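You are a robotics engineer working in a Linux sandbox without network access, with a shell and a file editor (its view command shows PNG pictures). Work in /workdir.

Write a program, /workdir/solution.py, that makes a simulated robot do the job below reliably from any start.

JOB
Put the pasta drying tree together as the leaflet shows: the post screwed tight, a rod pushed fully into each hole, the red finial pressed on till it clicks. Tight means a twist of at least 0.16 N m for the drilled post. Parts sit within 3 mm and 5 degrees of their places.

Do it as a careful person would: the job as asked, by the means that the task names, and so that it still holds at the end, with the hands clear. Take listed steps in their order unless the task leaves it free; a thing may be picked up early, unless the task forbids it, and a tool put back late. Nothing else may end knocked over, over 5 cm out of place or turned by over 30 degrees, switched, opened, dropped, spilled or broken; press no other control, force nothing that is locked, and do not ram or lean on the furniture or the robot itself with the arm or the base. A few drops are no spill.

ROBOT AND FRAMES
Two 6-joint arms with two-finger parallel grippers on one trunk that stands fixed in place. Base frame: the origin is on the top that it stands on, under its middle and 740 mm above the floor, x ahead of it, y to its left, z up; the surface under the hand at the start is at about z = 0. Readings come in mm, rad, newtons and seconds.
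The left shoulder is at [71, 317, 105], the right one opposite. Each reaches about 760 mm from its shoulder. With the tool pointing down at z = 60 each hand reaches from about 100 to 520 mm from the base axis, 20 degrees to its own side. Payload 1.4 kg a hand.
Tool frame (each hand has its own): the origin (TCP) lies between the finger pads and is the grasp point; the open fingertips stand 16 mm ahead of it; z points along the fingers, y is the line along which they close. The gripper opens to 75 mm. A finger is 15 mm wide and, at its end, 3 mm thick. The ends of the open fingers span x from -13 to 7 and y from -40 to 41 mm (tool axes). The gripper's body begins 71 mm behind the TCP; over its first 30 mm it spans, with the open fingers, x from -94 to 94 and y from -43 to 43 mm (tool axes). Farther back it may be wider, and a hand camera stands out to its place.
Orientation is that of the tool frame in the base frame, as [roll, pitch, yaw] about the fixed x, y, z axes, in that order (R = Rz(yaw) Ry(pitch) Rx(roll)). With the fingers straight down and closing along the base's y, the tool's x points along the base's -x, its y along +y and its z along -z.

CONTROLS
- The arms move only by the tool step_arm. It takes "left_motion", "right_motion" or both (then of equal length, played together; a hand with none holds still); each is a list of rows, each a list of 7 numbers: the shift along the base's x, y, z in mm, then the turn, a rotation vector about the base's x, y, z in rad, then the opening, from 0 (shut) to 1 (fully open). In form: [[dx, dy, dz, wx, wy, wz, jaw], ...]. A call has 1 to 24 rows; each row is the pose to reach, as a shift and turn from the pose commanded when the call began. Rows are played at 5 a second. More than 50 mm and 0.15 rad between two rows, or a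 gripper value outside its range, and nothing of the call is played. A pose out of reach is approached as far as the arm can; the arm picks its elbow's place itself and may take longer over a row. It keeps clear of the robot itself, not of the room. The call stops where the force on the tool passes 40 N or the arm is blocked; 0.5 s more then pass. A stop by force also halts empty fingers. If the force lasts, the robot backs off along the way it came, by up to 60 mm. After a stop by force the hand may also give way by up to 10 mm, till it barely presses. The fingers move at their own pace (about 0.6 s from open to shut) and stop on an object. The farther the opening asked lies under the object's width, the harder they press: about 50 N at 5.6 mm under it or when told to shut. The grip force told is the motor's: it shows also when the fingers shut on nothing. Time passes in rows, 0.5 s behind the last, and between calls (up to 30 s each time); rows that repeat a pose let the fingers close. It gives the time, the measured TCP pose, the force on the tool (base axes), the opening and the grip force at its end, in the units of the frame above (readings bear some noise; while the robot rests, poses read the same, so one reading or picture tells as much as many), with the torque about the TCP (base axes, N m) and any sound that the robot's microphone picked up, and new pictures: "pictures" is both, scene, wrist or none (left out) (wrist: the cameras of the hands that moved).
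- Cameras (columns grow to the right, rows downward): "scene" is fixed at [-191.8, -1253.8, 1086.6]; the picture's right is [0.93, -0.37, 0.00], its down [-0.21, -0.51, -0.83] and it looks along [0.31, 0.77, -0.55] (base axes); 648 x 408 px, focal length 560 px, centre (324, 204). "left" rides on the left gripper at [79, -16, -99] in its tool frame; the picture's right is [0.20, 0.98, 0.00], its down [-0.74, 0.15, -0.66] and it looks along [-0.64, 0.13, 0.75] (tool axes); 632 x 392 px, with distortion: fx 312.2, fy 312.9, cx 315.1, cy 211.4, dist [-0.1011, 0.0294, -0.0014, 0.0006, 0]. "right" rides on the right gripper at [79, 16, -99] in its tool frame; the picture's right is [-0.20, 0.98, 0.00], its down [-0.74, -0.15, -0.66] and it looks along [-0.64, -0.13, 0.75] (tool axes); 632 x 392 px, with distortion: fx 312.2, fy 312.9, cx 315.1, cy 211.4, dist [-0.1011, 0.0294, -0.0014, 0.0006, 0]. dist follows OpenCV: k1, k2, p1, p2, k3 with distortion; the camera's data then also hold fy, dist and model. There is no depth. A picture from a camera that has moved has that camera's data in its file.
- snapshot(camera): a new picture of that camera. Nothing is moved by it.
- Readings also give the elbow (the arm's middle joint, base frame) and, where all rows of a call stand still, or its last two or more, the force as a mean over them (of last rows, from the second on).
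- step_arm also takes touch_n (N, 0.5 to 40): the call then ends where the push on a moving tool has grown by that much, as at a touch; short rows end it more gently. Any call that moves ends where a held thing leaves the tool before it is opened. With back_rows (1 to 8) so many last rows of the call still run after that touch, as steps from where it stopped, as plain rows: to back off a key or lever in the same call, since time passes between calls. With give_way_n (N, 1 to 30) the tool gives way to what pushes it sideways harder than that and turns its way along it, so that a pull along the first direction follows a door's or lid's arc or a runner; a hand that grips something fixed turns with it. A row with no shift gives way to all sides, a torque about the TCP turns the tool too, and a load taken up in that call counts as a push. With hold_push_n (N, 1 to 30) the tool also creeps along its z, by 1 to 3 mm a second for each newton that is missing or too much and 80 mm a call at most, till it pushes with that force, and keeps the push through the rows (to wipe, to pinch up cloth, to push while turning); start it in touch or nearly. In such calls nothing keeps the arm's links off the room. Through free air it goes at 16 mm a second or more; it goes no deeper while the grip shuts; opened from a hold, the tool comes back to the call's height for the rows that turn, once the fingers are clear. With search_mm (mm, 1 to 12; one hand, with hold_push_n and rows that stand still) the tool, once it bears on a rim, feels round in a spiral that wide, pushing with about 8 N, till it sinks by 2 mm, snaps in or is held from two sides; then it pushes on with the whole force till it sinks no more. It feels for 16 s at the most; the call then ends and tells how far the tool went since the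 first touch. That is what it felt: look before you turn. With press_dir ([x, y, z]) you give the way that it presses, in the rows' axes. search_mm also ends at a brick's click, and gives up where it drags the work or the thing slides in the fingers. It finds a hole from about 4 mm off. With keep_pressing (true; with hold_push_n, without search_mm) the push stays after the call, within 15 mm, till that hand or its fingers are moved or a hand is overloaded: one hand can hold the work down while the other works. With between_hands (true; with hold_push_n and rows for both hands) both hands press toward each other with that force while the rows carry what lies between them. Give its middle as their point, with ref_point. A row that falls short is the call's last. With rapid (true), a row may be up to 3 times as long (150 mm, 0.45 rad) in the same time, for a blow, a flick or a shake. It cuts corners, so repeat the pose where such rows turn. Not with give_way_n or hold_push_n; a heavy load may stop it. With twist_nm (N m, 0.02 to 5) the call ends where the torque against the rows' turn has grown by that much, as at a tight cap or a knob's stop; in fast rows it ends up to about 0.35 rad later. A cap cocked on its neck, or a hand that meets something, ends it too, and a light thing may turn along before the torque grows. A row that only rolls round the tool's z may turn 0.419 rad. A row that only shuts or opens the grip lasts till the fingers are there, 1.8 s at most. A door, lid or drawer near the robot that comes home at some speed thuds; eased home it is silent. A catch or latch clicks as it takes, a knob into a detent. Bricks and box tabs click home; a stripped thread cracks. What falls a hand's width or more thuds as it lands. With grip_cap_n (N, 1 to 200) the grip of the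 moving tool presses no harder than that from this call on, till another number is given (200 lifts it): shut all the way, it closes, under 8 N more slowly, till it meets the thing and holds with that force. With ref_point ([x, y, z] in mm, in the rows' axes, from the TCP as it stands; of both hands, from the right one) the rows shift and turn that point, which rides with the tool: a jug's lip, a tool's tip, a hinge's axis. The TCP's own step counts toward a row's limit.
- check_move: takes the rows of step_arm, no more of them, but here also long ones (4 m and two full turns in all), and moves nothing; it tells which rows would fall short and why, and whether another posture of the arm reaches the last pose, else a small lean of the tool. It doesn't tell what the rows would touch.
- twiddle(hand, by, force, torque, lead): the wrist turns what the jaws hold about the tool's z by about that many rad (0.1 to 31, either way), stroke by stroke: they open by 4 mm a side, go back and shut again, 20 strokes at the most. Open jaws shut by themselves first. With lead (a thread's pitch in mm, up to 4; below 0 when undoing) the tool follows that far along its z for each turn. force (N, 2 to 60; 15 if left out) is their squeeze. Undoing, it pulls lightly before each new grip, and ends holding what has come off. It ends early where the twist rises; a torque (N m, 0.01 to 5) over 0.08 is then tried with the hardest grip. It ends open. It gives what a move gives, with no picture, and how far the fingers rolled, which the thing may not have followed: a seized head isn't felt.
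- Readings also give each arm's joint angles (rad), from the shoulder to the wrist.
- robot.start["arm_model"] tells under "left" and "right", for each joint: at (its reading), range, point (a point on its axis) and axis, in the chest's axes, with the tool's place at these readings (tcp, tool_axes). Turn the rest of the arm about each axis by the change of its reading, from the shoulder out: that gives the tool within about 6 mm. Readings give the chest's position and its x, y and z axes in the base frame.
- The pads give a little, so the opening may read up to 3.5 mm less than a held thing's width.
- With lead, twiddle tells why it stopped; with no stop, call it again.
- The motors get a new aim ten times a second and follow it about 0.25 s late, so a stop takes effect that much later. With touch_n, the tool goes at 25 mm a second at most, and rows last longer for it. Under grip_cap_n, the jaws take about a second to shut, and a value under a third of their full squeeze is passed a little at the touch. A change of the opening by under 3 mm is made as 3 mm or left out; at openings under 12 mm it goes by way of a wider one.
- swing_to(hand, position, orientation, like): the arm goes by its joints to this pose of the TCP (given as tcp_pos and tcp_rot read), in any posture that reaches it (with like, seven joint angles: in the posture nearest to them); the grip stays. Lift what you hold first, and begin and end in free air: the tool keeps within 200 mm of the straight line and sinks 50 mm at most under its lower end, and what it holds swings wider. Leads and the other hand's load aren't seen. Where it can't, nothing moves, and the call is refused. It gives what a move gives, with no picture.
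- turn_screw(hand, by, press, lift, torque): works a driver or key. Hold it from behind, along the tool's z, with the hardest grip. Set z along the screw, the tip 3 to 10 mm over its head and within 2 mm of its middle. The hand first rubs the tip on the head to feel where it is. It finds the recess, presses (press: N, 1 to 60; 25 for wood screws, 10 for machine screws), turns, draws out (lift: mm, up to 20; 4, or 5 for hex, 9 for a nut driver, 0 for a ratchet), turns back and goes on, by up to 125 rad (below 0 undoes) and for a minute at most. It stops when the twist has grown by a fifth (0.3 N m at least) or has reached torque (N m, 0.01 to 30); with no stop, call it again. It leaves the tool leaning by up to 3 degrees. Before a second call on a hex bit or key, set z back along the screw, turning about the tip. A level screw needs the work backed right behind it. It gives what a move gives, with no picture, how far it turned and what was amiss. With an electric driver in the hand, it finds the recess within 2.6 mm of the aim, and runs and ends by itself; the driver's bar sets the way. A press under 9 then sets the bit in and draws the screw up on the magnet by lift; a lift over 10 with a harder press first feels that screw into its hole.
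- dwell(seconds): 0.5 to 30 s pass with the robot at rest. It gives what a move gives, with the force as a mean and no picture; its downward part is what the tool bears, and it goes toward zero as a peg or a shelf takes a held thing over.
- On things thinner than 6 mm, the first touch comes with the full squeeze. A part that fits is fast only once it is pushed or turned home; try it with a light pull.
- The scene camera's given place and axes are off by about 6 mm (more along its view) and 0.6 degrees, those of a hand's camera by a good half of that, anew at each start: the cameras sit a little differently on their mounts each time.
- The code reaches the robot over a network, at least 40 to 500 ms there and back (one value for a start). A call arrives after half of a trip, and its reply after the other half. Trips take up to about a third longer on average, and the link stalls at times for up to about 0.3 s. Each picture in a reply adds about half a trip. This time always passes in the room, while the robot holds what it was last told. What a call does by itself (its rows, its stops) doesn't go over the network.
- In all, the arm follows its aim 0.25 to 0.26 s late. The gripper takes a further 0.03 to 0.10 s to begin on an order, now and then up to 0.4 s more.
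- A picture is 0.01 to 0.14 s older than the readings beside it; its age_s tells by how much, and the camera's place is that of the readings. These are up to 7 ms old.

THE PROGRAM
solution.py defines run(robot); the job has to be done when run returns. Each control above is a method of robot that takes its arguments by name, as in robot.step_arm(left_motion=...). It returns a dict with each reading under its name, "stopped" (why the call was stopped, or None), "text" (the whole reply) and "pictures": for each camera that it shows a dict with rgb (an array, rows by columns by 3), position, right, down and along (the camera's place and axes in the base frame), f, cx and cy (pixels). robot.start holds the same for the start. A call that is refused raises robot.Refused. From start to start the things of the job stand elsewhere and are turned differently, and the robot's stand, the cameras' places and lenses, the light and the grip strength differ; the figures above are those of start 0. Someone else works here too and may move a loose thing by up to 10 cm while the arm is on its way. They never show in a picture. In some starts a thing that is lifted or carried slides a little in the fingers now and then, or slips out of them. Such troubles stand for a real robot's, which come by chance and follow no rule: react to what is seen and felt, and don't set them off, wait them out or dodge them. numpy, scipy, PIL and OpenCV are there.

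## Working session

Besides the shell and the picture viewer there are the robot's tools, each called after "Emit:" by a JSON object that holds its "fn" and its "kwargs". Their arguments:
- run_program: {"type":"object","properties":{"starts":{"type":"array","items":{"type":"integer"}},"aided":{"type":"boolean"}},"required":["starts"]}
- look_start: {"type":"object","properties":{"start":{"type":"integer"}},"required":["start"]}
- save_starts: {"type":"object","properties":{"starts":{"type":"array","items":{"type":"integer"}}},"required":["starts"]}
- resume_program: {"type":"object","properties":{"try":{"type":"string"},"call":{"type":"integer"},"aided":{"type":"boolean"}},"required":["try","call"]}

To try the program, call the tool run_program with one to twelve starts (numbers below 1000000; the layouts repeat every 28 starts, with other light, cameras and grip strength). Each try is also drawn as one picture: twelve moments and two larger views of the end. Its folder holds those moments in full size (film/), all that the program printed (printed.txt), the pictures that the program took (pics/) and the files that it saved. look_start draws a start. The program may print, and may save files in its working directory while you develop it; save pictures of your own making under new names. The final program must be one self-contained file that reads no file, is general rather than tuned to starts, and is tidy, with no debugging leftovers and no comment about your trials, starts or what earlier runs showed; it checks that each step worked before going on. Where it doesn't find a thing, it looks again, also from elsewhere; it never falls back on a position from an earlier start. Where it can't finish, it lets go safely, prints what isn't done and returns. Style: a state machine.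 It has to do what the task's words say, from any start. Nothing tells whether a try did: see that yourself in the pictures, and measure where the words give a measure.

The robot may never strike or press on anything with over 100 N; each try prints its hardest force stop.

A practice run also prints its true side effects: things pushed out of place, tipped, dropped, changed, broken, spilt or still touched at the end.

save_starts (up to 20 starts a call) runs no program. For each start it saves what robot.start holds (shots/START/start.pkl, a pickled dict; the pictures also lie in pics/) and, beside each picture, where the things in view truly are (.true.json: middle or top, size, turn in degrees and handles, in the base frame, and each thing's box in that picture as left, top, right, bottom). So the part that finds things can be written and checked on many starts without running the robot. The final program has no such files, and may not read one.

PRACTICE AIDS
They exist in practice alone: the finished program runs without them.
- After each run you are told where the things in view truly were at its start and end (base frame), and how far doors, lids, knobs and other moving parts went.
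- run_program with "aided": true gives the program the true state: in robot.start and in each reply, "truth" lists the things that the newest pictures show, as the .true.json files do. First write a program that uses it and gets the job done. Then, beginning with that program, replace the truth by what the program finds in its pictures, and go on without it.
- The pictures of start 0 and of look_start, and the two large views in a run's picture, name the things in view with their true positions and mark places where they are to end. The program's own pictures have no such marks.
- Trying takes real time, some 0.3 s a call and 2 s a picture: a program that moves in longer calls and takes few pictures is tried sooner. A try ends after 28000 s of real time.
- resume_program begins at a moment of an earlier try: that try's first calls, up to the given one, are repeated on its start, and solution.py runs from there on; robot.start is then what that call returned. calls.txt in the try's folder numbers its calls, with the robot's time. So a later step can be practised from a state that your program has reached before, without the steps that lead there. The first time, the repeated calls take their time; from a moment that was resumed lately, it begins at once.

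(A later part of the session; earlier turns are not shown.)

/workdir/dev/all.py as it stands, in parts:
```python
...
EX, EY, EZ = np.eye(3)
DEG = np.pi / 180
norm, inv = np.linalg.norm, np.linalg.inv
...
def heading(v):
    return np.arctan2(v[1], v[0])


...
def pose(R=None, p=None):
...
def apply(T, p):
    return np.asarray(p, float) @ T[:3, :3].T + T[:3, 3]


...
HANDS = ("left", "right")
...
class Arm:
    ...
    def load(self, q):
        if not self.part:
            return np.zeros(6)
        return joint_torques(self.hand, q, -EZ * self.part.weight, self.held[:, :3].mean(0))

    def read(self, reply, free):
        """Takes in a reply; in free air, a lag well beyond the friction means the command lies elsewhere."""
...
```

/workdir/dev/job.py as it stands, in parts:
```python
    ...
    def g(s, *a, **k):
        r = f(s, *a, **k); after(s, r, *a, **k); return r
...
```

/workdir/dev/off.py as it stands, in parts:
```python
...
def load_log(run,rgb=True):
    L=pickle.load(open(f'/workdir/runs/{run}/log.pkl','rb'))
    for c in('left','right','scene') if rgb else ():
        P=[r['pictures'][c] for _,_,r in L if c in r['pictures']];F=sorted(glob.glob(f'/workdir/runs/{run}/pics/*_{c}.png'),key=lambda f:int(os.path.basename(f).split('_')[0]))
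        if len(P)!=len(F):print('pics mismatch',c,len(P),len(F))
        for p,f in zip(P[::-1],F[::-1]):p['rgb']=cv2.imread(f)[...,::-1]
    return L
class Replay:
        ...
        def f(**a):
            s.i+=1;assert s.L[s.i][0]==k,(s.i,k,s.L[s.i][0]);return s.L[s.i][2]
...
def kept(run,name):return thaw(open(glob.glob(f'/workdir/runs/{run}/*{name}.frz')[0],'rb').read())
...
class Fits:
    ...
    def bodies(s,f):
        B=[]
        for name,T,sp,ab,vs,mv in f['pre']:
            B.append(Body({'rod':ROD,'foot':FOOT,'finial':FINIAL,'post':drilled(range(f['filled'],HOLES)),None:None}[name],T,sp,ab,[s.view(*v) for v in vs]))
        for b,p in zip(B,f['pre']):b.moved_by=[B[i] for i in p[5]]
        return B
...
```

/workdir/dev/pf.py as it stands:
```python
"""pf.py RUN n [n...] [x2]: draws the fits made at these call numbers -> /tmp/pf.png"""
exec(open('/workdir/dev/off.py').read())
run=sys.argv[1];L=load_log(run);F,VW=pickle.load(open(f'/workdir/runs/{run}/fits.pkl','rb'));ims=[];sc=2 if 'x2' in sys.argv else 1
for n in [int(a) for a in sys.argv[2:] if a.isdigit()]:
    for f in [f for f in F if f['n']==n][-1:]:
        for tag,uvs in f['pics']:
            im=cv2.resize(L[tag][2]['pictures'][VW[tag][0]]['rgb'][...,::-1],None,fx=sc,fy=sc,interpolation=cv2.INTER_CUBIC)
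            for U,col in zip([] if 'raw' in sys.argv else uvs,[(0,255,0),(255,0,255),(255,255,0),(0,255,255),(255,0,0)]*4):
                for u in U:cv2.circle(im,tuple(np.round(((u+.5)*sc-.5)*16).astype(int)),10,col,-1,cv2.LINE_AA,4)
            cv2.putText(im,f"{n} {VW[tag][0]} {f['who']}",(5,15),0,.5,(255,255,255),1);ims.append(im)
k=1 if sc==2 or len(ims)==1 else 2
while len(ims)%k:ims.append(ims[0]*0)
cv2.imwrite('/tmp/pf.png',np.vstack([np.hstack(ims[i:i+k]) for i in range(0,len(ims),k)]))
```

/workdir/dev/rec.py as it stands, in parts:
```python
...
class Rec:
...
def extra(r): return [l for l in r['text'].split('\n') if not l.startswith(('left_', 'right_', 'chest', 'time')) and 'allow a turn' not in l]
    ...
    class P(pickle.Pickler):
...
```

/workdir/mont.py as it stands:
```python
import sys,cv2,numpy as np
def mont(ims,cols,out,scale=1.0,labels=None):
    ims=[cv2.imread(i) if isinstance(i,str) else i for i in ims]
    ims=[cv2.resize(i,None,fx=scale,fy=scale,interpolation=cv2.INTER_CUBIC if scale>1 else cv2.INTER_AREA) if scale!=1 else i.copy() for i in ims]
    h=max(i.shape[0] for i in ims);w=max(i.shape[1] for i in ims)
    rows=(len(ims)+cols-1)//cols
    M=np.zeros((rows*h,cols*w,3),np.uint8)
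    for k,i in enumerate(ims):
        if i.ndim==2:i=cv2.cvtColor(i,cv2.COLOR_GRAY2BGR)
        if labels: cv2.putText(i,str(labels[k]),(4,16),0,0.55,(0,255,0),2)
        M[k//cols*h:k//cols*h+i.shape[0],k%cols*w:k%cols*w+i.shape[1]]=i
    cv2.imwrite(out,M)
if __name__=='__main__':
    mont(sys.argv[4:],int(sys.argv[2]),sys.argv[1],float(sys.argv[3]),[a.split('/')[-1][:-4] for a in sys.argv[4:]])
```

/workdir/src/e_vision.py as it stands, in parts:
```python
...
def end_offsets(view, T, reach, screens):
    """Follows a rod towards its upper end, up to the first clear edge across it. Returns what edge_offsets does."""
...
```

Emit:
{"fn": "run_program", "kwargs": {"starts": [0,7,17], "aided": true}}

```text
start 0: the program ran to its end; ended at 580 s after 290 calls; force stops 0; side effects: none; picture: runs/030_start0/film.png
truly, at the start (base frame, mm): pasta tree foot middle [354.0, 248.0, 20.0], turned -102.0 degrees; beech rod middle [370.0, 426.0, 24.0], turned 6.0 degrees; beech rod middle [366.0, 470.0, 24.0], turned 6.0 degrees; beech rod middle [295.0, 508.0, 24.0], turned -178.0 degrees; beech rod middle [357.0, 560.0, 24.0], turned 6.0 degrees; beech rod middle [353.0, 605.0, 24.0], turned 6.0 degrees; beech rod middle [309.0, -93.0, 24.0], turned -3.0 degrees; beech rod middle [307.0, -138.0, 24.0], turned -3.0 degrees; beech rod middle [305.0, -183.0, 24.0], turned -3.0 degrees; beech rod middle [303.0, -227.0, 24.0], turned -3.0 degrees; drilled post middle [356.0, -28.0, 35.0], turned -93.0 degrees; red finial middle [514.0, 600.0, 26.0], turned -131.0 degrees; right rod board middle [348.0, -124.0, 18.0], turned -93.0 degrees; left rod board middle [400.0, 528.0, 12.0], turned -84.0 degrees; pasta tree leaflet middle [650.0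, -154.0, 133.0], turned -89.0 degrees; juicing auger middle [490.0, -315.0, -157.0], turned -90.0 degrees
truly, at the end (base frame, mm): pasta tree foot middle [295.0, 264.0, 20.0], turned 28.0 degrees; beech rod middle [370.0, 426.0, 24.0], turned 6.0 degrees; beech rod middle [366.0, 470.0, 24.0], turned 6.0 degrees; beech rod middle [295.0, 508.0, 24.0], turned -178.0 degrees; beech rod middle [357.0, 560.0, 24.0], turned 6.0 degrees; beech rod middle [309.0, -91.0, 24.0], turned -2.0 degrees; beech rod middle [307.0, -136.0, 24.0], turned -2.0 degrees; beech rod middle [305.0, -181.0, 24.0], turned -2.0 degrees; beech rod middle [303.0, -226.0, 24.0], turned -2.0 degrees; drilled post middle [295.0, 264.0, 168.0], turned 49.0 degrees; red finial middle [514.0, 600.0, 26.0], turned -131.0 degrees; left rod board middle [400.0, 528.0, 12.0], turned -84.0 degrees; yellow t-shirt middle [598.0, 199.0, 32.0], its own corners (two of the hem, then the upper outer ends) [[519.0, 195.0, 1.0], [591.0, 203.0, 1.0], [647.0, 101.0, 1.0], [543.0, 276.0, 1.0]], the middle of its top edge [682.0, 177.0, 5.0], 21% lying open; right rod board middle [348.0, -122.0, 18.0], turned -92.0 degrees
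Trouble: the foot isn't where it was.
Trouble: the foot isn't where it was.
Trouble: a move ended early (out of reach).
Trouble: a move ended early (out of reach).
Trouble: a move ended early (out of reach).
Trouble: a move ended early (out of reach).

start 7: the program ran to its end; ended at 730 s after 345 calls; force stops 0; side effects: pt arm is still touched; picture: runs/030_start7/film.png
truly, at the start (base frame, mm): pasta tree foot middle [269.0, -92.0, 20.0], turned 44.0 degrees; beech rod middle [300.0, 156.0, 24.0], turned 0.0 degrees; beech rod middle [447.0, 343.0, 14.0], turned -70.0 degrees; beech rod middle [300.0, 246.0, 24.0], turned 0.0 degrees; beech rod middle [300.0, 291.0, 24.0], turned 0.0 degrees; beech rod middle [226.0, 361.0, 14.0], turned 15.0 degrees; beech rod middle [300.0, -346.0, 24.0], turned 0.0 degrees; beech rod middle [300.0, -391.0, 24.0], turned 0.0 degrees; beech rod middle [300.0, -436.0, 24.0], turned 0.0 degrees; beech rod middle [300.0, -481.0, 24.0], turned 0.0 degrees; drilled post middle [343.0, -279.0, 35.0], turned -90.0 degrees; red finial middle [174.0, 81.0, 18.0], turned 82.0 degrees; left rod board middle [340.0, 255.0, 12.0], turned -90.0 degrees; right rod board middle [340.0, -375.0, 18.0], turned -90.0 degrees; pasta tree leaflet middle [630.0, -430.0, 133.0], turned -90.0 degrees; yellow t-shirt middle [548.0, -51.0, 32.0], its own corners (two of the hem, then the upper outer ends) [[469.0, -55.0, 1.0], [541.0, -47.0, 1.0], [597.0, -149.0, 1.0], [493.0, 26.0, 1.0]], the middle of its top edge [632.0, -73.0, 5.0], 21% lying open
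truly, at the end (base frame, mm): pasta tree foot middle [318.0, -89.0, 20.0], turned -83.0 degrees; beech rod middle [300.0, 156.0, 24.0], turned 0.0 degrees; beech rod middle [447.0, 343.0, 14.0], turned -70.0 degrees; beech rod middle [300.0, 246.0, 24.0], turned 0.0 degrees; beech rod middle [300.0, 291.0, 24.0], turned 0.0 degrees; beech rod middle [226.0, 361.0, 14.0], turned 15.0 degrees; beech rod middle [415.0, 51.0, 161.0], turned -31.0 degrees; beech rod middle [300.0, -390.0, 24.0], turned 0.0 degrees; beech rod middle [300.0, -435.0, 24.0], turned 0.0 degrees; beech rod middle [300.0, -480.0, 24.0], turned 0.0 degrees; drilled post middle [318.0, -89.0, 168.0], turned -176.0 degrees; red finial middle [174.0, 81.0, 18.0], turned 82.0 degrees; yellow t-shirt middle [548.0, -51.0, 32.0], its own corners (two of the hem, then the upper outer ends) [[469.0, -55.0, 1.0], [541.0, -47.0, 1.0], [597.0, -149.0, 1.0], [493.0, 26.0, 1.0]], the middle of its top edge [632.0, -73.0, 5.0], 21% lying open; left rod board middle [340.0, 255.0, 12.0], turned -90.0 degrees
Trouble: the tree isn't where it was.
Trouble: the tree isn't where it was.
Trouble: the rod isn't seen in the right hand.

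start 17: the program ran to its end; ended at 1967 s after 950 calls; force stops 0; side effects: pt knob is still touched; picture: runs/030_start17/film.png
truly, at the start (base frame, mm): pasta tree foot middle [317.0, 214.0, 20.0], turned 60.0 degrees; beech rod middle [400.0, 407.0, 24.0], turned -6.0 degrees; beech rod middle [405.0, 452.0, 24.0], turned -6.0 degrees; beech rod middle [409.0, 496.0, 24.0], turned -6.0 degrees; beech rod middle [414.0, 541.0, 24.0], turned -6.0 degrees; beech rod middle [418.0, 586.0, 24.0], turned -6.0 degrees; beech rod middle [325.0, -98.0, 24.0], turned 1.0 degrees; beech rod middle [326.0, -143.0, 24.0], turned 1.0 degrees; beech rod middle [326.0, -188.0, 24.0], turned 1.0 degrees; beech rod middle [327.0, -233.0, 24.0], turned 1.0 degrees; drilled post middle [367.0, -31.0, 35.0], turned -89.0 degrees; red finial middle [693.0, 400.0, 18.0], turned 18.0 degrees; right rod board middle [365.0, -127.0, 18.0], turned -89.0 degrees; left rod board middle [450.0, 502.0, 12.0], turned -96.0 degrees; pasta tree leaflet middle [681.0, -146.0, 133.0], turned -90.0 degrees
truly, at the end (base frame, mm): pasta tree foot middle [331.0, 168.0, 20.0], turned 108.0 degrees; beech rod middle [352.0, 97.0, 136.0], turned 106.0 degrees; beech rod middle [393.0, 127.0, 154.0], turned 146.0 degrees; beech rod middle [382.0, 222.0, 190.0], turned -133.0 degrees; beech rod middle [287.0, 228.0, 226.0], turned 126.0 degrees; beech rod middle [259.0, 186.0, 244.0], turned -14.0 degrees; beech rod middle [405.0, 179.0, 172.0], turned -172.0 degrees; beech rod middle [336.0, 242.0, 208.0], turned 86.0 degrees; beech rod middle [264.0, 137.0, 262.0], turned 25.0 degrees; beech rod middle [303.0, 99.0, 280.0], turned -112.0 degrees; drilled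 post middle [331.0, 168.0, 168.0], turned 16.0 degrees; red finial middle [274.0, 4.0, 145.0], turned -2.0 degrees; right rod board middle [366.0, -124.0, 18.0], turned -90.0 degrees; yellow t-shirt middle [598.0, 199.0, 32.0], its own corners (two of the hem, then the upper outer ends) [[519.0, 195.0, 1.0], [591.0, 203.0, 1.0], [647.0, 101.0, 1.0], [543.0, 276.0, 1.0]], the middle of its top edge [682.0, 177.0, 5.0], 21% lying open; pasta tree leaflet middle [681.0, -146.0, 133.0], turned -90.0 degrees
Trouble: the rod stands out.
Trouble: the left arm finds no way.
Trouble: the right hand missed the finial.
Trouble: the right hand missed the finial.
```

```bash
cd /workdir && ./o
```

```text
== runs/030_start0
 found True True 9 [3824 3156]
> survey 54 t68 r92
 off76 [0,-0,-0.]:-4.98 [-3.5,0.8,0]:15.47 [-3.7,-0.1,0]:15.03
 TROUBLE 85 the foot isnt where it was [(set_post 2131) (enter 1779) (offset 1764) (measure 2119)]
 TROUBLE 99 the foot isnt where it was [(set_post 2131) (enter 1769) (measure 2119)]
 off128 [-0.6,-1.1,0]:-4.82 [1.5,-0.6,-0]:1.32 [1.6,-0.3,-0]:1.42 [1.5,-0.9,-0]:0.97 [0.5,0.5,-0]:-4.69 [1,-2.9,-0]:7.07 [0.1,0.4,-0]:11.84
 grain -1 0.32 0.32 0.09
 grain 2 0.29 0.28 0.06
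 fit 153 see_tree post 0.73/35 [1.5 0.2 -0] foot 0.00/0 [1.5 0.1 -0]
 grain 2 0.46 0.43 0.24
 grain 4 0.45 0.29 0.11
 grain 0 0.26 0.26 0.21
 grain 4 0.24 0.23 0.06
 grain 11 0.39 0.2 0.19
 STOP 207 [left hand out of reach approached as far as the arm can: row 3 (row 3: joint 4 at its end (1 is at the shoulder); short by 3 mm and 0.017 rad)]
 TROUBLE 207 a move ended early (out of reach) [(screw_post 2170) (g 2645) (stroke 1947) (lean 704) (play 659)]
> screw_post 207 t380 r487
 screwed 1320.91 16 gap -0.4 ([297 272 20] -150) ([297 272 168] -121)
 screwed 1359.5 76 gap -0.12 ([285 288 20] 134) ([285 288 168] 155)
> screw_post 267 t521 r638
 STOP 286 [right hand out of reach approached as far as the arm can: row 4 (row 4: the arm would meet the other arm; short by 4 mm and 0 rad)]
 TROUBLE 286 a move ended early (out of reach) [(turn_tree 2203) (shift_tree 1954) (stand_aside 1589) (go 1575) (withdraw 1660) (follow 674) (play 659)]
 STOP 289 [right hand out of reach approached as far as the arm can: row 3 (row 3: the arm would meet the other arm; short by 9 mm and 0.07 rad)]
 TROUBLE 289 a move ended early (out of reach) [(recover 2537) (free_hands 2524) (withdraw 1660) (follow 674) (play 659)]
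 STOP 290 [right hand out of reach approached as far as the arm can: row 9 (row 9: the arm is stretched; short by 3 mm and 0.017 rad)]
 TROUBLE 290 a move ended early (out of reach) [(recover 2537) (free_hands 2515) (relax 707) (lean 704) (play 659)]

> recover 290 t580 r700
== runs/030_start17
 found True True 9 [3566 3995]
> survey 54 t65 r89
 off76 [-0.1,-0.7,0]:-3.19 [-2.5,1.4,0]:14.21 [-2.1,1.2,0]:14.86
 screwed 1444.88 48 gap -0.31 ([295 230 20] -2) ([295 230 168] -94)
> screw_post 212 t412 r476
 fit 218 see_tree post 0.73/218 [0.9 -1.1 2.7] foot 0.89/50 [0.4 -0 2.7]
 fit 228 see_tree post 0.68/65 [0.4 0.1 -3.7] foot 0.00/0 [0.2 1.5 -3.7]
 off285 [1,-0,-0.5]:-3.76 [0.9,-0,0.9]:1.76 [0.8,-0,-0.2]:2.15
 push 8:4 11:5 14:8 14:9 17:13 17:17 17:21 17:24 17:27 17:30 17:32 20:32 23:32
 rod 304 0 needed 17 of 29.97 proud [0.2 2.1] 0.9 [(0.2)]
> check_rod 304 t619 r761
 off339 [-0.4,0,-0.1]:-4.54 [-0.1,0,-0]:2.87
 push 8:5 14:10 14:14 14:18 14:22 14:25 14:29 14:31 17:31 20:31
 rod 356 1 needed 14 of 29.75 proud [0.9 1] 0.9 [(0.2)]
> check_rod 356 t726 r942
 off392 [0.7,-0,-1]:-5.46 [-0,0,0.2]:2.32
 push 8:4 11:4 14:4 17:6 20:10 20:12 23:17 23:22 23:26 23:31 23:32 26:32
 rod 411 2 needed 20 of 31.15 proud [0 0.7] 0.9 [(0.2)]
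> check_rod 411 t841 r1140
 fit 431 see_tree post 0.62/34 [5.2 0.9 -0.2] foot 0.00/0 [4.8 0.9 -0.2]
 off464 [-0.1,0,2.2]:-4.14 [-0.3,0,-0.3]:-4.3 [-0.2,0,0.4]:2.01
 push 8:3 17:6 17:9 20:18 20:23 20:28 20:31 23:31 26:31
 rod 479 3 needed 20 of 27.47 proud [1.3 2.2] 0.9 [(0.1)]
> check_rod 479 t986 r1423
 off517 [-0.3,0,-1.4]:-4.47 [-0,0,0.6]:2.9
 push 8:4 17:8 17:10 20:15 20:19 20:23 20:27 20:31 20:31 23:31 26:31
 rod 534 4 needed 20 of 28.7 proud [1.1 0.4] 0.9 [(-0)]
> check_rod 534 t1102 r1685
 off633 [-1.1,0.1,0.7]:-6.07 [-0.1,0,0.7]:1.11 [0.1,-0,0.8]:1.46 [0.2,-0,0.8]:1.46 [-0.2,0,0.6]:-4.11 [0.3,-0,0.7]:0.88 [0.7,-0.1,0.5]:1.28 [0.6,-0.1,0.4]:1.5 [-0.2,0,-2.7]:-3.59 [0.3,-0,-0.1]:-4.91 [0,-0,0.8]:0.85 [0.2,-0,0.5]:1.24 [0.2,-0,0.4]:1.14 [0.3,-0,0
 push 8:3 17:6 17:8 20:13 20:18 20:23 20:27 20:30 20:30 23:30 26:30
 rod 654 5 needed 20 of 28.49 proud [2.4 0.5 2.4] 0.4 [(0.8)]
 TROUBLE 654 the rod stands out []
> check_rod 654 t1326 r2348
 push 8:29 22:28 25:28 28:28 28:28
 rod 677 5 needed 25 of 28.43 proud [4.3 -0.7 1.9] 0.4 [(-0.2)]
> check_rod 677 t1375 r2489
 off717 [-0,0,1.1]:-5.65 [0,-0,0.4]:0.93 [0.6,-0,-0]:2.26
 push 8:4 22:19 22:27 22:33 22:33 25:32 28:33
 rod 734 6 needed 22 of 28.61 proud [0 3.5 1.5] 1.3 [(-0)]
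> check_rod 734 t1492 r2799
 off781 [0.1,-0,1.2]:-4.54 [0.4,-0,0.4]:2.31
 push 8:3 19:14 19:21 19:27 19:31 19:31 22:31 25:31
 rod 795 7 needed 19 of 28.53 proud [1.3 0.5] 0.9 [(-0)]
> check_rod 795 t1618 r3129
 off849 [-0.3,0,-2.5]:-2.99 [-0.1,-0,2.1]:-4.9 [-0.9,-0,-0.3]:-4.3 [-0.5,-0,0.2]:2.57
 push 8:3 16:5 19:10 19:15 19:19 19:24 19:29 19:31 22:31 25:32
 rod 865 8 needed 19 of 28.72 proud [0.5 1.3] 0.9 [(1)]
> check_rod 865 t1760 r3500
 finial [690.6 411.2 11.6] tilt 98.82 [(nial [693 400 18] 18 101)]
 TROUBLE 889 the left arm finds no way [(fetch_finial 2408) (pick 1682) (go 1585) (follow 673)]
 finial [690.1 410 11] tilt 99.5 [(nial [693 400 18] 18 101)]
 TROUBLE 933 the right hand missed the finial [(pass_finial 2424) (hand_over 1746) (g 2645) (close_on 1633)]
 TROUBLE 950 the right hand missed the finial [(pass_finial 2424) (hand_over 1746) (g 2645) (close_on 1633)]

> pass_finial 950 t1966 r3803
== runs/030_start7
 found True True 9 [3041 4365]
> survey 54 t74 r94
 off80 [-0,-3,0.]:-2.09 [-0.6,2.9,0]:-4.79 [-0.2,-1,0]:-2.86 [-0.2,0.1,0]:7.66
 screwed 1440.07 25 gap 0.27 ([203 -109 20] -40) ([203 -109 168] -134)
 grain 65 0.6 0.04 0.57
 screwed 1472.47 65 gap -4.66 ([184 -103 20] -107) ([184 -103 168] 160)
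> screw_post 222 t471 r540
 fit 248 see_tree post 0.67/62 [2 -1.8 0] foot 0.00/0 [2 -1.9 0]
 fit 248 see_tree post 0.60/53 [-2.6 -1.1 0.9] foot 0.00/0 [-2.6 -1.1 0.9]
 fit 250 see_tree post 0.67/63 [-0.2 0.9 2.3] foot 0.00/0 [-0.4 1 2.3]
 fit 256 see_tree post 0.66/59 [-5.3 1.9 -0.8] foot 0.00/0 [-4.9 1.6 -0.8]
 fit 256 see_tree post 0.56/49 [-3.1 -4.2 4.4] foot 0.00/0 [-2.9 -4.5 4.4]
 fit 258 see_tree post 0.69/64 [0.3 -1.6 4.1] foot 0.00/0 [0 -1.4 4.2]
 fit 272 see_tree post 0.52/51 [-0.3 1.2 0.2] foot 0.00/0 [-0 1 0.2]
 fit 272 see_tree post 0.55/51 [-5.9 -0.5 1.4] foot 0.00/0 [-6 -0.1 1.4]
 fit 274 see_tree post 0.54/48 [2.6 -2.2 -0.6] foot 0.00/0 [2.1 -1.3 -0.6]
 TROUBLE 274 the tree isnt where it was [(turn_tree 2203) (shift_tree 1955) (g 2645) (stroke 1942) (grip_post 1899) (see_tree 1877)]
 fit 291 see_tree post 0.54/50 [-6.2 -2.7 3.7] foot 0.00/0 [-5.7 -3.2 3.7]
 fit 291 see_tree post 0.65/56 [-4.4 -2.8 3.3] foot 0.00/0 [-4.4 -2.7 3.3]
 fit 293 see_tree post 0.57/52 [-1.7 -3.3 1.7] foot 0.00/0 [-2 -2.6 1.7]
 fit 299 see_tree post 0.60/55 [-1.5 1 -0.6] foot 0.00/0 [-1.8 1.4 -0.6]
 fit 299 see_tree post 0.65/62 [3 3.3 -2.7] foot 0.00/0 [2.3 3.8 -2.7]
 fit 301 see_tree post 0.65/60 [7.8 -2.1 -4.9] foot 0.00/0 [7.4 -1.7 -4.9]
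 fit 307 see_tree post 0.62/56 [-4.3 -1.3 2.5] foot 0.00/0 [-4.5 -1 2.5]
 fit 307 see_tree post 0.70/67 [3.4 4.1 -5.1] foot 0.00/0 [3.2 4.3 -5.1]
 fit 309 see_tree post 0.51/39 [5.2 -8.6 -0.9] foot 0.00/0 [4.9 -7.8 -0.9]
 TROUBLE 309 the tree isnt where it was [(turn_tree 2203) (shift_tree 1955) (g 2645) (stroke 1942) (grip_post 1899) (see_tree 1877)]
 fit 317 see_tree post 0.74/210 [1.1 -1.7 -2.1] foot 1.00/50 [0.8 -1.6 -2.1]
 fit 345 hand_over rod 0.54/48 [-0.5 -5.5 1.4]
 TROUBLE 345 the rod isnt seen in the right hand [(pass_rod 2246) (hand_over 1744)]

> pass_rod 345 t728 r820
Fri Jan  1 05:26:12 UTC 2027
```

```bash
cd /workdir
python3 - <<'E'
import pickle
for r in ('030_start0',):
    F,_=pickle.load(open(f'/workdir/runs/{r}/fits.pkl','rb'))
    print([(f['n'],f['who'][:4],[('%.2f/%d'%q) for q in f['q'][:2]]) for f in F if f['n']<160])
E
python3 dev/pf.py 030_start0 76 135 && cp /tmp/pf.png /tmp/a.png && python3 dev/pf.py 030_start7 274 309 345 && python3 -c "
import cv2,numpy as np
cv2.imwrite('/tmp/pf.png',np.vstack([cv2.imread('/tmp/a.png'),cv2.imread('/tmp/pf.png')]))"
```

```text
[(56, 'pick', ['0.97/107', '0.00/0']), (65, 'meas', ['0.92/76', '0.90/54']), (70, 'meas', ['0.94/80', '0.89/51']), (73, 'meas', ['0.88/76', '0.53/20']), (76, 'meas', ['0.91/79', '0.54/20']), (79, 'meas', ['0.90/78', '0.44/16']), (93, 'meas', ['0.95/77', '0.34/20']), (105, 'meas', ['0.93/75', '0.93/54']), (109, 'meas', ['0.95/80', '0.94/51']), (112, 'meas', ['0.95/81', '0.90/47']), (115, 'meas', ['0.93/79', '0.94/49']), (118, 'meas', ['0.94/80', '0.90/47']), (122, 'meas', ['0.96/81', '0.95/53']), (125, 'meas', ['0.89/80', '0.74/35']), (128, 'meas', ['0.88/79', '0.79/34']), (134, 'see_', ['0.96/65', '0.88/37']), (136, 'see_', ['0.95/55', '0.00/0']), (142, 'see_', ['0.94/63', '1.00/30']),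 (144, 'see_', ['0.98/47', '0.00/0']), (151, 'see_', ['0.95/62', '1.00/32']), (153, 'see_', ['0.73/35', '0.00/0'])]
```

View /tmp/pf.png

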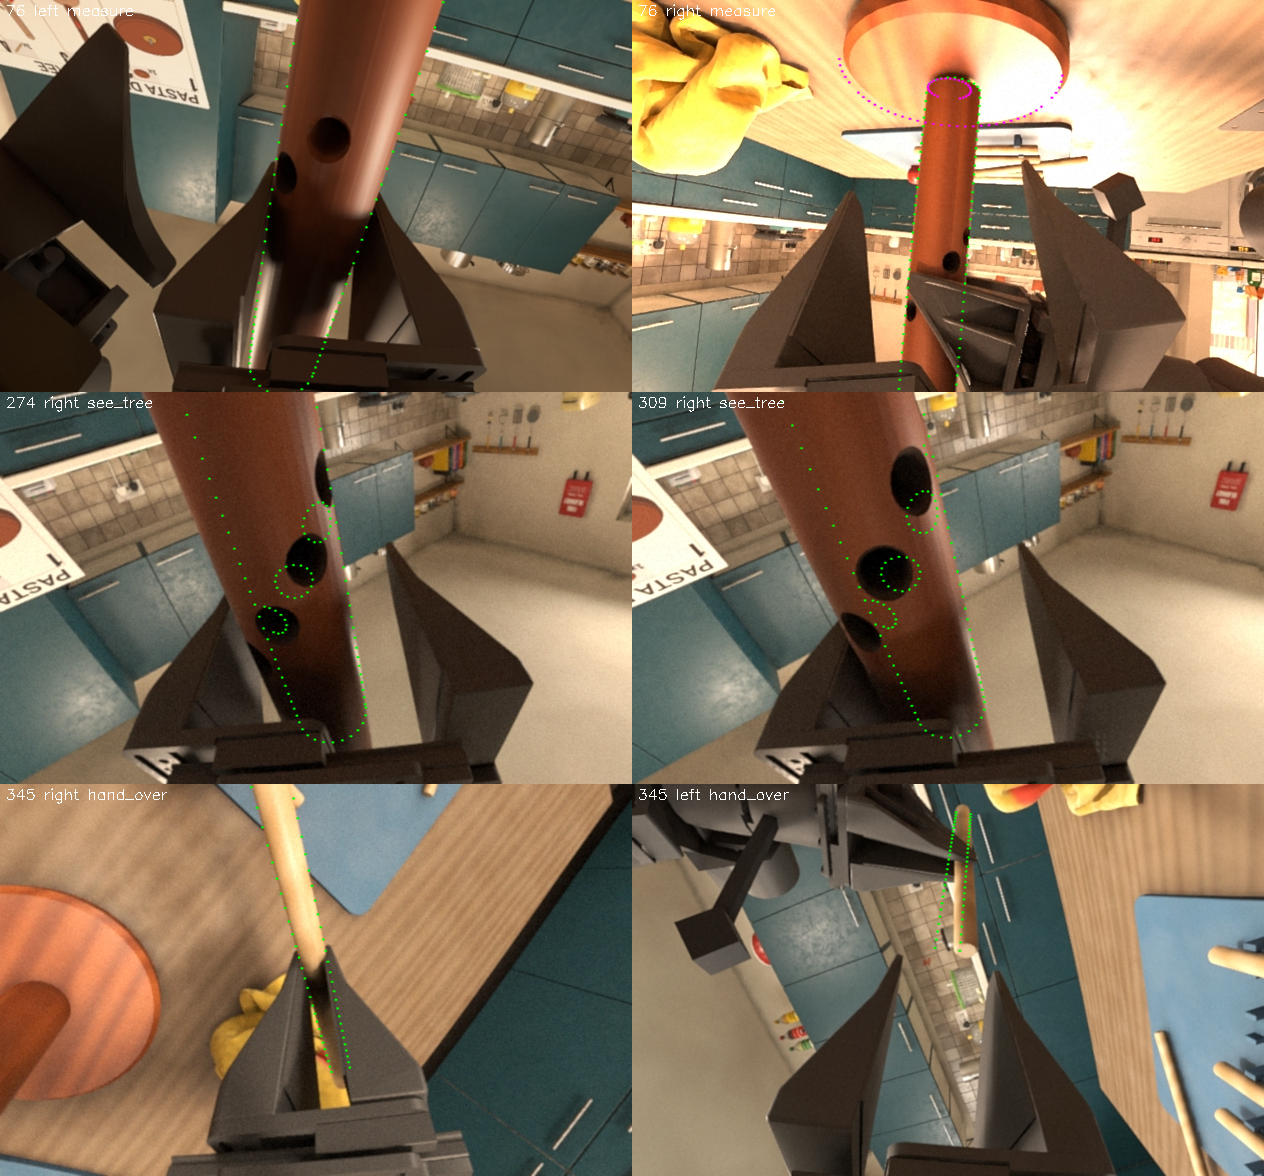

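```bash
cd /workdir && cat > dev/t32.py <<'E'
exec(open('dev/off.py').read())
run,a,b=sys.argv[1],int(sys.argv[2]),int(sys.argv[3]);L=load_log(run,False);F,VW=pickle.load(open(f'runs/{run}/fits.pkl','rb'))
for f in F:
    if f['who']=='see_tree' and a<=f['n']<=b:
        tag=f['pics'][-1][0];t=[t for t in L[tag][2]['truth'] if 'post' in t['name']]
        if not t:continue
        t=t[0];p=apply(f['T'][0],EZ*143.5);p0=apply(f['pre'][0][1],EZ*143.5);P=VW[tag][1]
        print(f['n'],VW[tag][0][0],np.array(t['centre'][:2],int),t.get('tilt') or '','pre',(p0-t['centre']).round().astype(int),'fit',(p-t['centre']).round().astype(int),'%.2f'%f['q'][0][0],f['q'][1][1],'hd',int(heading(P[:3,2])/DEG),int(norm((P[:3,3]-p)[:2])))
E
python3 dev/t32.py 030_start7 85 275 | sed 's/  */ /g; s/\[ /[/g'
```

```text
86 l [269 -92] pre [-1 -5 -6] fit [0 -7 -8] 0.97 31 hd -107 120
88 r [269 -92] pre [0 -7 -6] fit [-1 -5 -3] 0.97 0 hd 90 54
94 l [265 -93] pre [-3 -2 -5] fit [0 -7 -2] 0.97 37 hd -107 121
96 r [265 -93] pre [0 -7 -5] fit [0 -3 -5] 0.96 0 hd 102 6
103 l [258 -91] pre [-2 -3 -5] fit [-1 -7 -7] 0.98 31 hd -107 119
105 r [258 -91] pre [-1 -7 -5] fit [-1 -3 -5] 0.96 0 hd 103 5
112 l [254 -93] pre [-1 -2 -5] fit [0 -6 -7] 0.95 31 hd -107 121
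114 r [254 -93] pre [0 -6 -5] fit [0 -2 -5] 0.96 0 hd 103 5
121 l [247 -92] pre [0 -3 -4] fit [0 -6 -6] 0.97 31 hd -107 121
123 r [247 -92] pre [0 -6 -4] fit [0 -3 -4] 0.91 0 hd 104 6
130 l [245 -97] pre [-3 1 -4] fit [-1 -5 -6] 0.98 31 hd -107 125
133 r [245 -97] pre [-1 -5 -4] fit [-1 -2 -4] 0.96 0 hd 104 4
140 l [240 -97] pre [0 -2 -3] fit [-1 -5 -5] 1.00 24 hd -107 126
143 r [240 -97] pre [-1 -5 -3] fit [-1 -2 -3] 0.96 0 hd 105 5
150 l [234 -97] pre [0 -2 -3] fit [-1 -5 -5] 0.92 23 hd -107 127
152 r [234 -97] pre [-1 -5 -3] fit [-1 -2 -3] 0.96 0 hd 100 5
159 l [230 -100] pre [-2 0 -3] fit [-2 -5 -4] 0.96 22 hd -107 131
161 r [230 -100] pre [-1 -5 -2] fit [-1 -2 -3] 0.96 0 hd 100 5
168 l [226 -103] pre [1 -2 -1] fit [-1 -5 -3] 0.95 21 hd -107 135
170 r [226 -103] pre [-1 -5 -1] fit [0 -2 -1] 0.96 0 hd 101 5
177 l [223 -106] pre [1 -2 -1] fit [-1 -4 -4] 0.96 20 hd -108 138
179 r [223 -106] pre [-1 -4 -1] fit [0 -2 -1] 0.96 0 hd 101 4
186 l [220 -109] pre [-1 -1 -1] fit [-1 -4 -3] 0.96 19 hd -108 142
188 r [220 -109] pre [-1 -4 -1] fit [-1 -2 -1] 0.96 0 hd 101 5
195 l [216 -112] pre [-1 -1 0] fit [-1 -5 -1] 0.96 18 hd -108 146
197 r [216 -112] pre [-1 -5 0] fit [0 -2 0] 0.96 0 hd 101 5
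204 l [213 -116] pre [-2 -1 0] fit [-2 -4 -2] 1.00 18 hd -108 151
206 r [213 -116] pre [-2 -4 0] fit [-1 -1 0] 0.96 0 hd 101 5
213 l [203 -109] pre [-1 -3 0] fit [-1 -5 -2] 0.98 16 hd -108 148
215 r [203 -109] pre [-1 -5 0] fit [0 -1 0] 0.93 0 hd 98 6
222 l [184 -103] pre [7 -2 0] fit [-1 -1 0] 0.94 5 hd -108 149
230 l [184 -103] pre [-1 -2 0] fit [-1 -5 -6] 0.76 57 hd -75 191
230 l [184 -103] pre [-1 -5 0] fit [-1 -5 -6] 0.95 58 hd -75 191
233 r [184 -103] pre [-1 -5 0] fit [0 0 -1] 0.95 0 hd 35 59
240 r [221 -105] pre [-1 7 0] fit [-1 -1 0] 0.99 0 hd 61 5
240 r [221 -105] pre [-1 -1 0] fit [-1 -2 0] 0.99 0 hd 61 6
242 r [221 -105] pre [-1 -2 0] fit [0 -1 -2] 0.89 0 hd 45 6
248 r [235 -104] pre [19 10 -1] fit [21 8 -1] 0.67 0 hd 46 4
248 r [235 -104] pre [21 8 -1] fit [18 7 0] 0.60 0 hd 46 2
250 r [235 -104] pre [18 7 -1] fit [18 8 2] 0.67 0 hd 46 5
256 r [269 -102] pre [18 11 -1] fit [12 13 -2] 0.66 0 hd 48 2
256 r [269 -102] pre [12 13 -1] fit [9 8 3] 0.56 0 hd 48 4
258 r [269 -102] pre [9 8 -1] fit [10 7 3] 0.69 0 hd 43 5
264 r [298 -101] pre [13 8 -1] fit [1 -2 0] 0.93 0 hd 44 12
264 r [298 -101] pre [1 -2 -1] fit [0 -3 -1] 0.95 0 hd 44 13
266 r [298 -101] pre [0 -3 -1] fit [0 -3 -1] 0.96 0 hd 40 5
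272 r [299 -101] pre [23 11 -1] fit [23 12 -1] 0.52 0 hd 38 5
272 r [299 -101] pre [23 12 -1] fit [17 11 0] 0.55 0 hd 38 4
274 r [299 -101] pre [17 11 -1] fit [19 9 -2] 0.54 0 hd 34 8
```

```bash
cd /workdir && sed -n '/^def foot_grain/,/^def hole_contrast/p' src/e_vision.py; python3 dev/pf.py 030_start0 142 258 && cp /tmp/pf.png /tmp/a.png && python3 - <<'E'
import pickle
F,_=pickle.load(open(f'/workdir/runs/030_start17/fits.pkl','rb'))
print([(f['n'],f['who'][:4],[('%.2f/%d'%q) for q in f['q'][:1]]) for f in F if f['n']>900 and f['who']!='with_collar'])
L=pickle.load(open(f'/workdir/runs/030_start17/log.pkl','rb'))
print([(i,r['left_grip_width'],r['right_grip_width']) for i,(k,a,r) in enumerate(L) if i>908 and k=='step_arm'])
E
```

```text
def foot_grain(view, T, screens):
    """The fine pattern of the foot's top face, by radius and degree; 0 where it is hidden."""
    points = T[:3, 3] + np.multiply.outer(np.arange(30, 76), ring(360))
    uv = view.project(points)
    seen = view.sees(uv) & ~hidden(view.eye, points, view.screens + screens) & (stained(view.sample(uv)) > 0.1)
    light = np.log(view.sample(uv).sum(-1) + 30)
    fine, coarse = (ndimage.gaussian_filter(light, size, mode=("nearest", "wrap")) for size in (1, 3))
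    return np.clip(fine - coarse, -0.03, 0.03) * ndimage.minimum_filter(seen, 13, mode=("nearest", "wrap"))


def grain_turn(before, after):
    """How far the foot has turned clockwise between two pictures of its grain."""
    turns = np.arange(-20, 150)
    pairs = ((before, np.roll(after, turn, 1)) for turn in turns)
    alike = [(a * b).sum() / np.sqrt((a[b != 0] ** 2).sum() * (b[a != 0] ** 2).sum() + 0.01) for a, b in pairs]
    #: max(alike) < 0.6 and say('  grain', turns[np.argmax(alike)], max(alike), alike[20], (before != 0).mean())
    return turns[np.argmax(alike)] * DEG


def hole_contrast(views, T, turns, holes):
[(920, 'fetc', ['0.81/116']), (922, 'pick', ['1.00/36']), (929, 'hand', ['1.00/19']), (931, 'hand', ['0.94/75']), (941, 'see_', ['0.88/175']), (941, 'see_', ['0.93/155']), (946, 'hand', ['1.00/19']), (948, 'hand', ['0.87/74'])]
[(910, 75.0, 74.7), (912, 75.0, 74.7), (913, 75.0, 74.7), (915, 75.0, 74.7), (917, 75.0, 74.7), (919, 75.0, 74.7), (921, 58.0, 74.7), (923, 58.0, 74.7), (924, 33.4, 74.7), (925, 33.4, 74.7), (926, 33.4, 74.7), (927, 33.4, 74.7), (928, 33.4, 57.8), (932, 33.4, 57.4), (933, 33.4, 0.0), (934, 33.4, 0.0), (935, 33.4, 58.1), (936, 33.4, 58.1), (937, 33.4, 58.1), (938, 33.4, 75.0), (940, 33.4, 75.0), (942, 33.4, 75.0), (943, 33.4, 75.0), (944, 33.4, 75.0), (945, 33.4, 58.0), (949, 33.4, 57.8), (950, 33.4, 0.0)]
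```

```bash
cd /workdir && python3 dev/pf.py 030_start17 931 948 && python3 -c "
import cv2,numpy as np
cv2.imwrite('/tmp/pf.png',np.vstack([cv2.imread('/tmp/a.png'),cv2.imread('/tmp/pf.png')]))"; python3 - <<'E'
exec(open('/workdir/dev/off.py').read())
for n in ('933_recover','950_recover'):
    J=kept('030_start17',n);g,t=J.arms['left'],J.arms['right'];print(g.grip.round(2)[:3].ravel(),(inv(t.pose)@g.pose@g.grip)[:3,3],inv(t.grasp.T)[:3,3])
F,VW=pickle.load(open(f'/workdir/runs/030_start17/fits.pkl','rb'))
for f in F:
    if f['n']>925 and f['who']=='hand_over':P=VW[f['pics'][0][0]][1];print(f['n'],(inv(P)@f['T'][0])[:3,3])
E
```

```text
[-0.6 -0.   0.8 -2.1 -0.   1.   0.  -0.  -0.8  0.  -0.6  6.8] [-2.  -2.1 40. ] [-2.  0.  8.]
[-0.6 -0.   0.8 -2.1 -0.   1.   0.  -0.  -0.8  0.  -0.6  6.8] [-3.8 -1.7 37.8] [-2.  0.  8.]
929 [-1.6 -0.   6.8]
931 [-2.7  0.   8.4]
946 [-2.5  0.3  8.8]
948 [-1.9 -0.5  7.8]Traceback (most recent call last):
  File "<string>", line 3, in <module>
    cv2.imwrite('/tmp/pf.png',np.vstack([cv2.imread('/tmp/a.png'),cv2.imread('/tmp/pf.png')]))
                              ~~~~~~~~~^^^^^^^^^^^^^^^^^^^^^^^^^^^^^^^^^^^^^^^^^^^^^^^^^^^^^^
    return _nx.concatenate(arrs, 0, dtype=dtype, casting=casting)
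           ~~~~~~~~~~~~~~~^^^^^^^^^^^^^^^^^^^^^^^^^^^^^^^^^^^^^^^
ValueError: all the input array dimensions except for the concatenation axis must match exactly, but along dimension 1, the array at index 0 has size 632 and the array at index 1 has size 1264
```

View /tmp/pf.png

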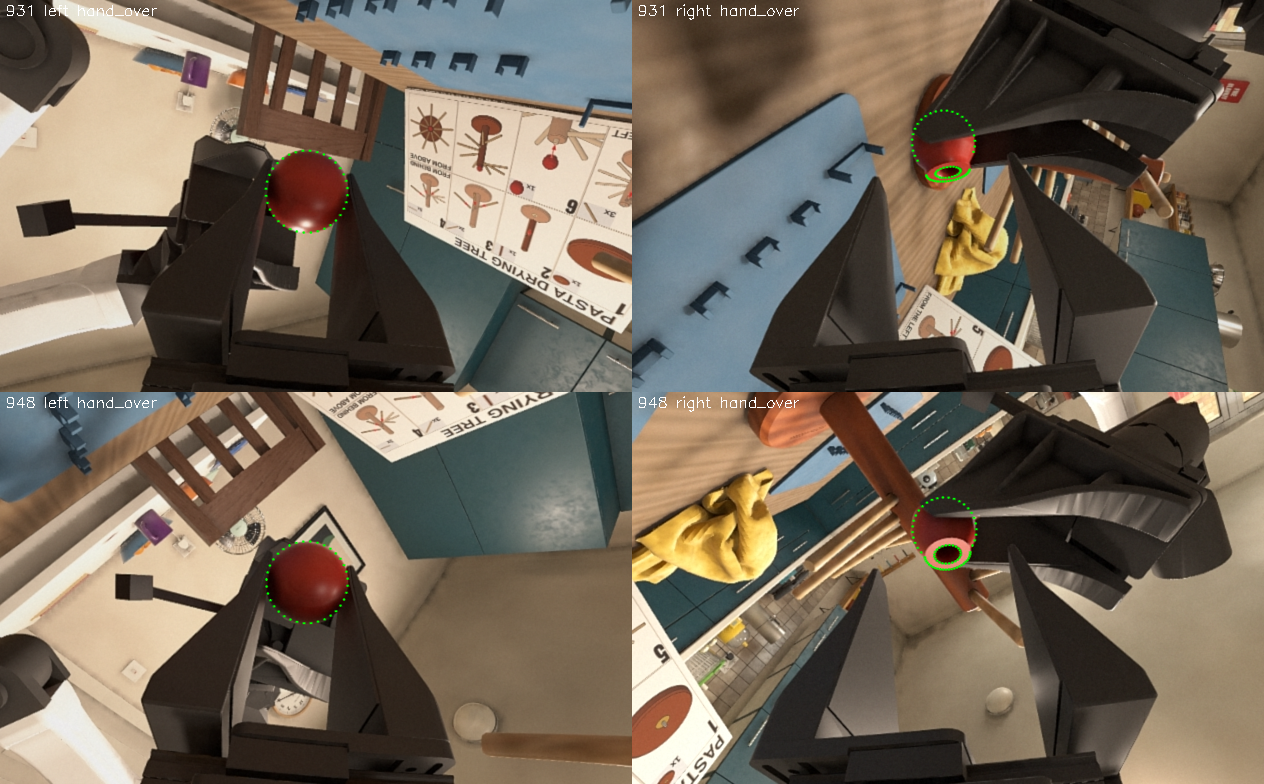

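```bash
cd /workdir && python3 - <<'E'
exec(open('/workdir/dev/off.py').read())
L=load_log('030_start17',False)
for i in (928,932,933,934,945,949,950):
    k,a,r=L[i];print(i,np.array(a.get('right_motion',[[0]])[-1]),len(a.get('right_motion',[])),*[np.array(r[h+x]) for h in HANDS for x in('_tcp_pos','_force')],extra(r))
for n in ('933_recover','950_recover'):
    J=kept('030_start17',n);g,t=J.arms['left'],J.arms['right'];print((inv(g.pose)@t.pose)[:3].round(2).tolist())
E
sed -n '/^def finger_hulls/,/^def /p' src/b_model.py
```

```text
928 [-50.5 333.6 -90.7   1.3   0.2   1.1   0.8] 15 [187.4 -66.5 138.1] [ 1.6 -1.2  1.9] [ 188.4 -122.8  165.1] [ 2.2 -2.6  1. ] []
932 [  3.5  39.4 -30.2  -0.1  -0.    0.    0.8] 9 [189.5 -46.3 113. ] [-1.   6.4  2.4] [190.3 -89.6 131.1] [  2.1 -10.3   0.7] []
933 [ 0. -0. -0. -0. -0. -0.  0.] 3 [188.8 -47.5 113.2] [-0.6  4.7  1.1] [191.7 -86.4 131.4] [ 0.6 -3.5  1.6] []
934 [ 1.6 -4.8 -3.  -0.  -0.  -0.   0. ] 8 [190.8 -46.2 112.5] [-0.6 -2.4  2.8] [192.8 -86.5 132.2] [1.4 1.2 0.2] []
945 [ 32.1 375.3 -87.3   0.8  -0.5   2.    0.8] 19 [263.  -13.1 160.6] [0.3 1.  1.3] [268.5 -78.  168.1] [ 1.3 -2.2  2.6] []
949 [ -0.6  45.4 -15.3  -0.1  -0.   -0.    0.8] 8 [268.6   2.8 150.1] [-2.   5.2  1.8] [272.4 -39.5 150.6] [ 1.8 -8.7  1.8] []
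950 [ 0. -0. -0. -0. -0. -0.  0.] 3 [269.8   6.5 145.9] [-1.4  4.8  0.4] [271.6 -37.4 148.5] [-1.3 -6.4  0.1] []
[[0.41, -0.52, 0.75, -32.49], [-0.83, 0.14, 0.55, -23.19], [-0.39, -0.84, -0.37, 19.02]]
[[0.25, -0.48, 0.84, -33.77], [-0.97, -0.1, 0.22, -12.26], [-0.02, -0.87, -0.49, 23.98]]
def finger_hulls(width):
    return [(FINGER_HULL + [0, width / 2, 0]) * [1, s, 1] for s in (-1, 1)] + [RAIL_HULL]


class View:
    """A picture together with the pose of its camera."""

    def __init__(self, picture, camera):
        self.rgb = np.ascontiguousarray(picture["rgb"])
        self.colour = self.rgb.astype(np.float32)
        self.dist = np.array(picture.get("dist", np.zeros(5)), float)
        scale = 1.003 if "dist" in picture else 1.0
        self.f = np.array([picture["f"], picture.get("fy", picture["f"])]) * scale
        self.centre = np.array([picture["cx"], picture["cy"]]) - 0.5
        self.clear = np.ones(self.rgb.shape[:2], np.uint8)
        self.screens, self.doubt = [], 0.5
        self.place(camera)

    def place(self, camera):
        self.camera, self.eye = camera, camera[:3, 3]

    def project(self, points):
        """Pixels of points; those out of the field of view land far outside the picture."""
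        p = (np.asarray(points, float) - self.eye) @ self.camera[:3, :3]
        z = np.maximum(p[..., 2], 1.0)
        x, y = p[..., 0] / z, p[..., 1] / z
        r2 = np.minimum(x * x + y * y, 2.5)
        k1, k2, p1, p2 = self.dist[:4]
        radial, near = 1 + k1 * r2 + k2 * r2 * r2, r2 < 2.5
        u = x * radial + near * (2 * p1 * x * y + p2 * (r2 + 2 * x * x))
        v = y * radial + near * (p1 * (r2 + 2 * y * y) + 2 * p2 * x * y)
        return np.clip(np.stack([u, v], -1) * self.f + self.centre, -8000, 8000)

    def flat(self, uv):
        K = np.array([[self.f[0], 0, self.centre[0]], [0, self.f[1], self.centre[1]], [0, 0, 1]])
        uv = np.asarray(uv, float)
        return cv2.undistortPoints(uv.reshape(-1, 1, 2), K, self.dist).reshape(uv.shape)

    def rays(self, uv):
        xy = self.flat(uv)
        return unit(np.concatenate([xy, np.ones_like(xy[..., :1])], -1) @ self.camera[:3, :3].T)

    def on_plane(self, uv, z):
        d = self.rays(uv)
        return self.eye + d * (z - self.eye[2]) / np.minimum(d[..., 2:], -1e-3)

    def sample(self, uv, image=None):
        image = self.colour if image is None else image
        flat = np.asarray(uv, np.float32).reshape(-1, 2)
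        grid = np.zeros((-(-len(flat) // 1000) * 1000 + 1000, 2), np.float32)
        grid[:len(flat)] = flat
        out = cv2.remap(image, grid.reshape(-1, 1000, 2), None, cv2.INTER_LINEAR)
        return out.reshape(len(grid), -1)[:len(flat)].reshape(uv.shape[:-1] + image.shape[2:])

    def sees(self, uv):
        h, w = self.clear.shape
        u, v = np.round(uv[..., 0]).astype(int), np.round(uv[..., 1]).astype(int)
        inside = (u > 0) & (u < w - 1) & (v > 0) & (v < h - 1)
        return inside & (self.clear[v * inside, u * inside] > 0)

    def unmasked(self):
        view = copy.copy(self)
        view.clear = np.ones_like(self.clear)
        return view

    def hide(self, points, margin=3):
        """Leaves out the part of the picture that a convex body covers."""
        hull = cv2.convexHull(self.project(points).astype(np.int32))
        cv2.fillConvexPoly(self.clear, hull, 0)
        cv2.polylines(self.clear, [hull], True, 0, 2 * margin)


def picture_pose(picture):
```

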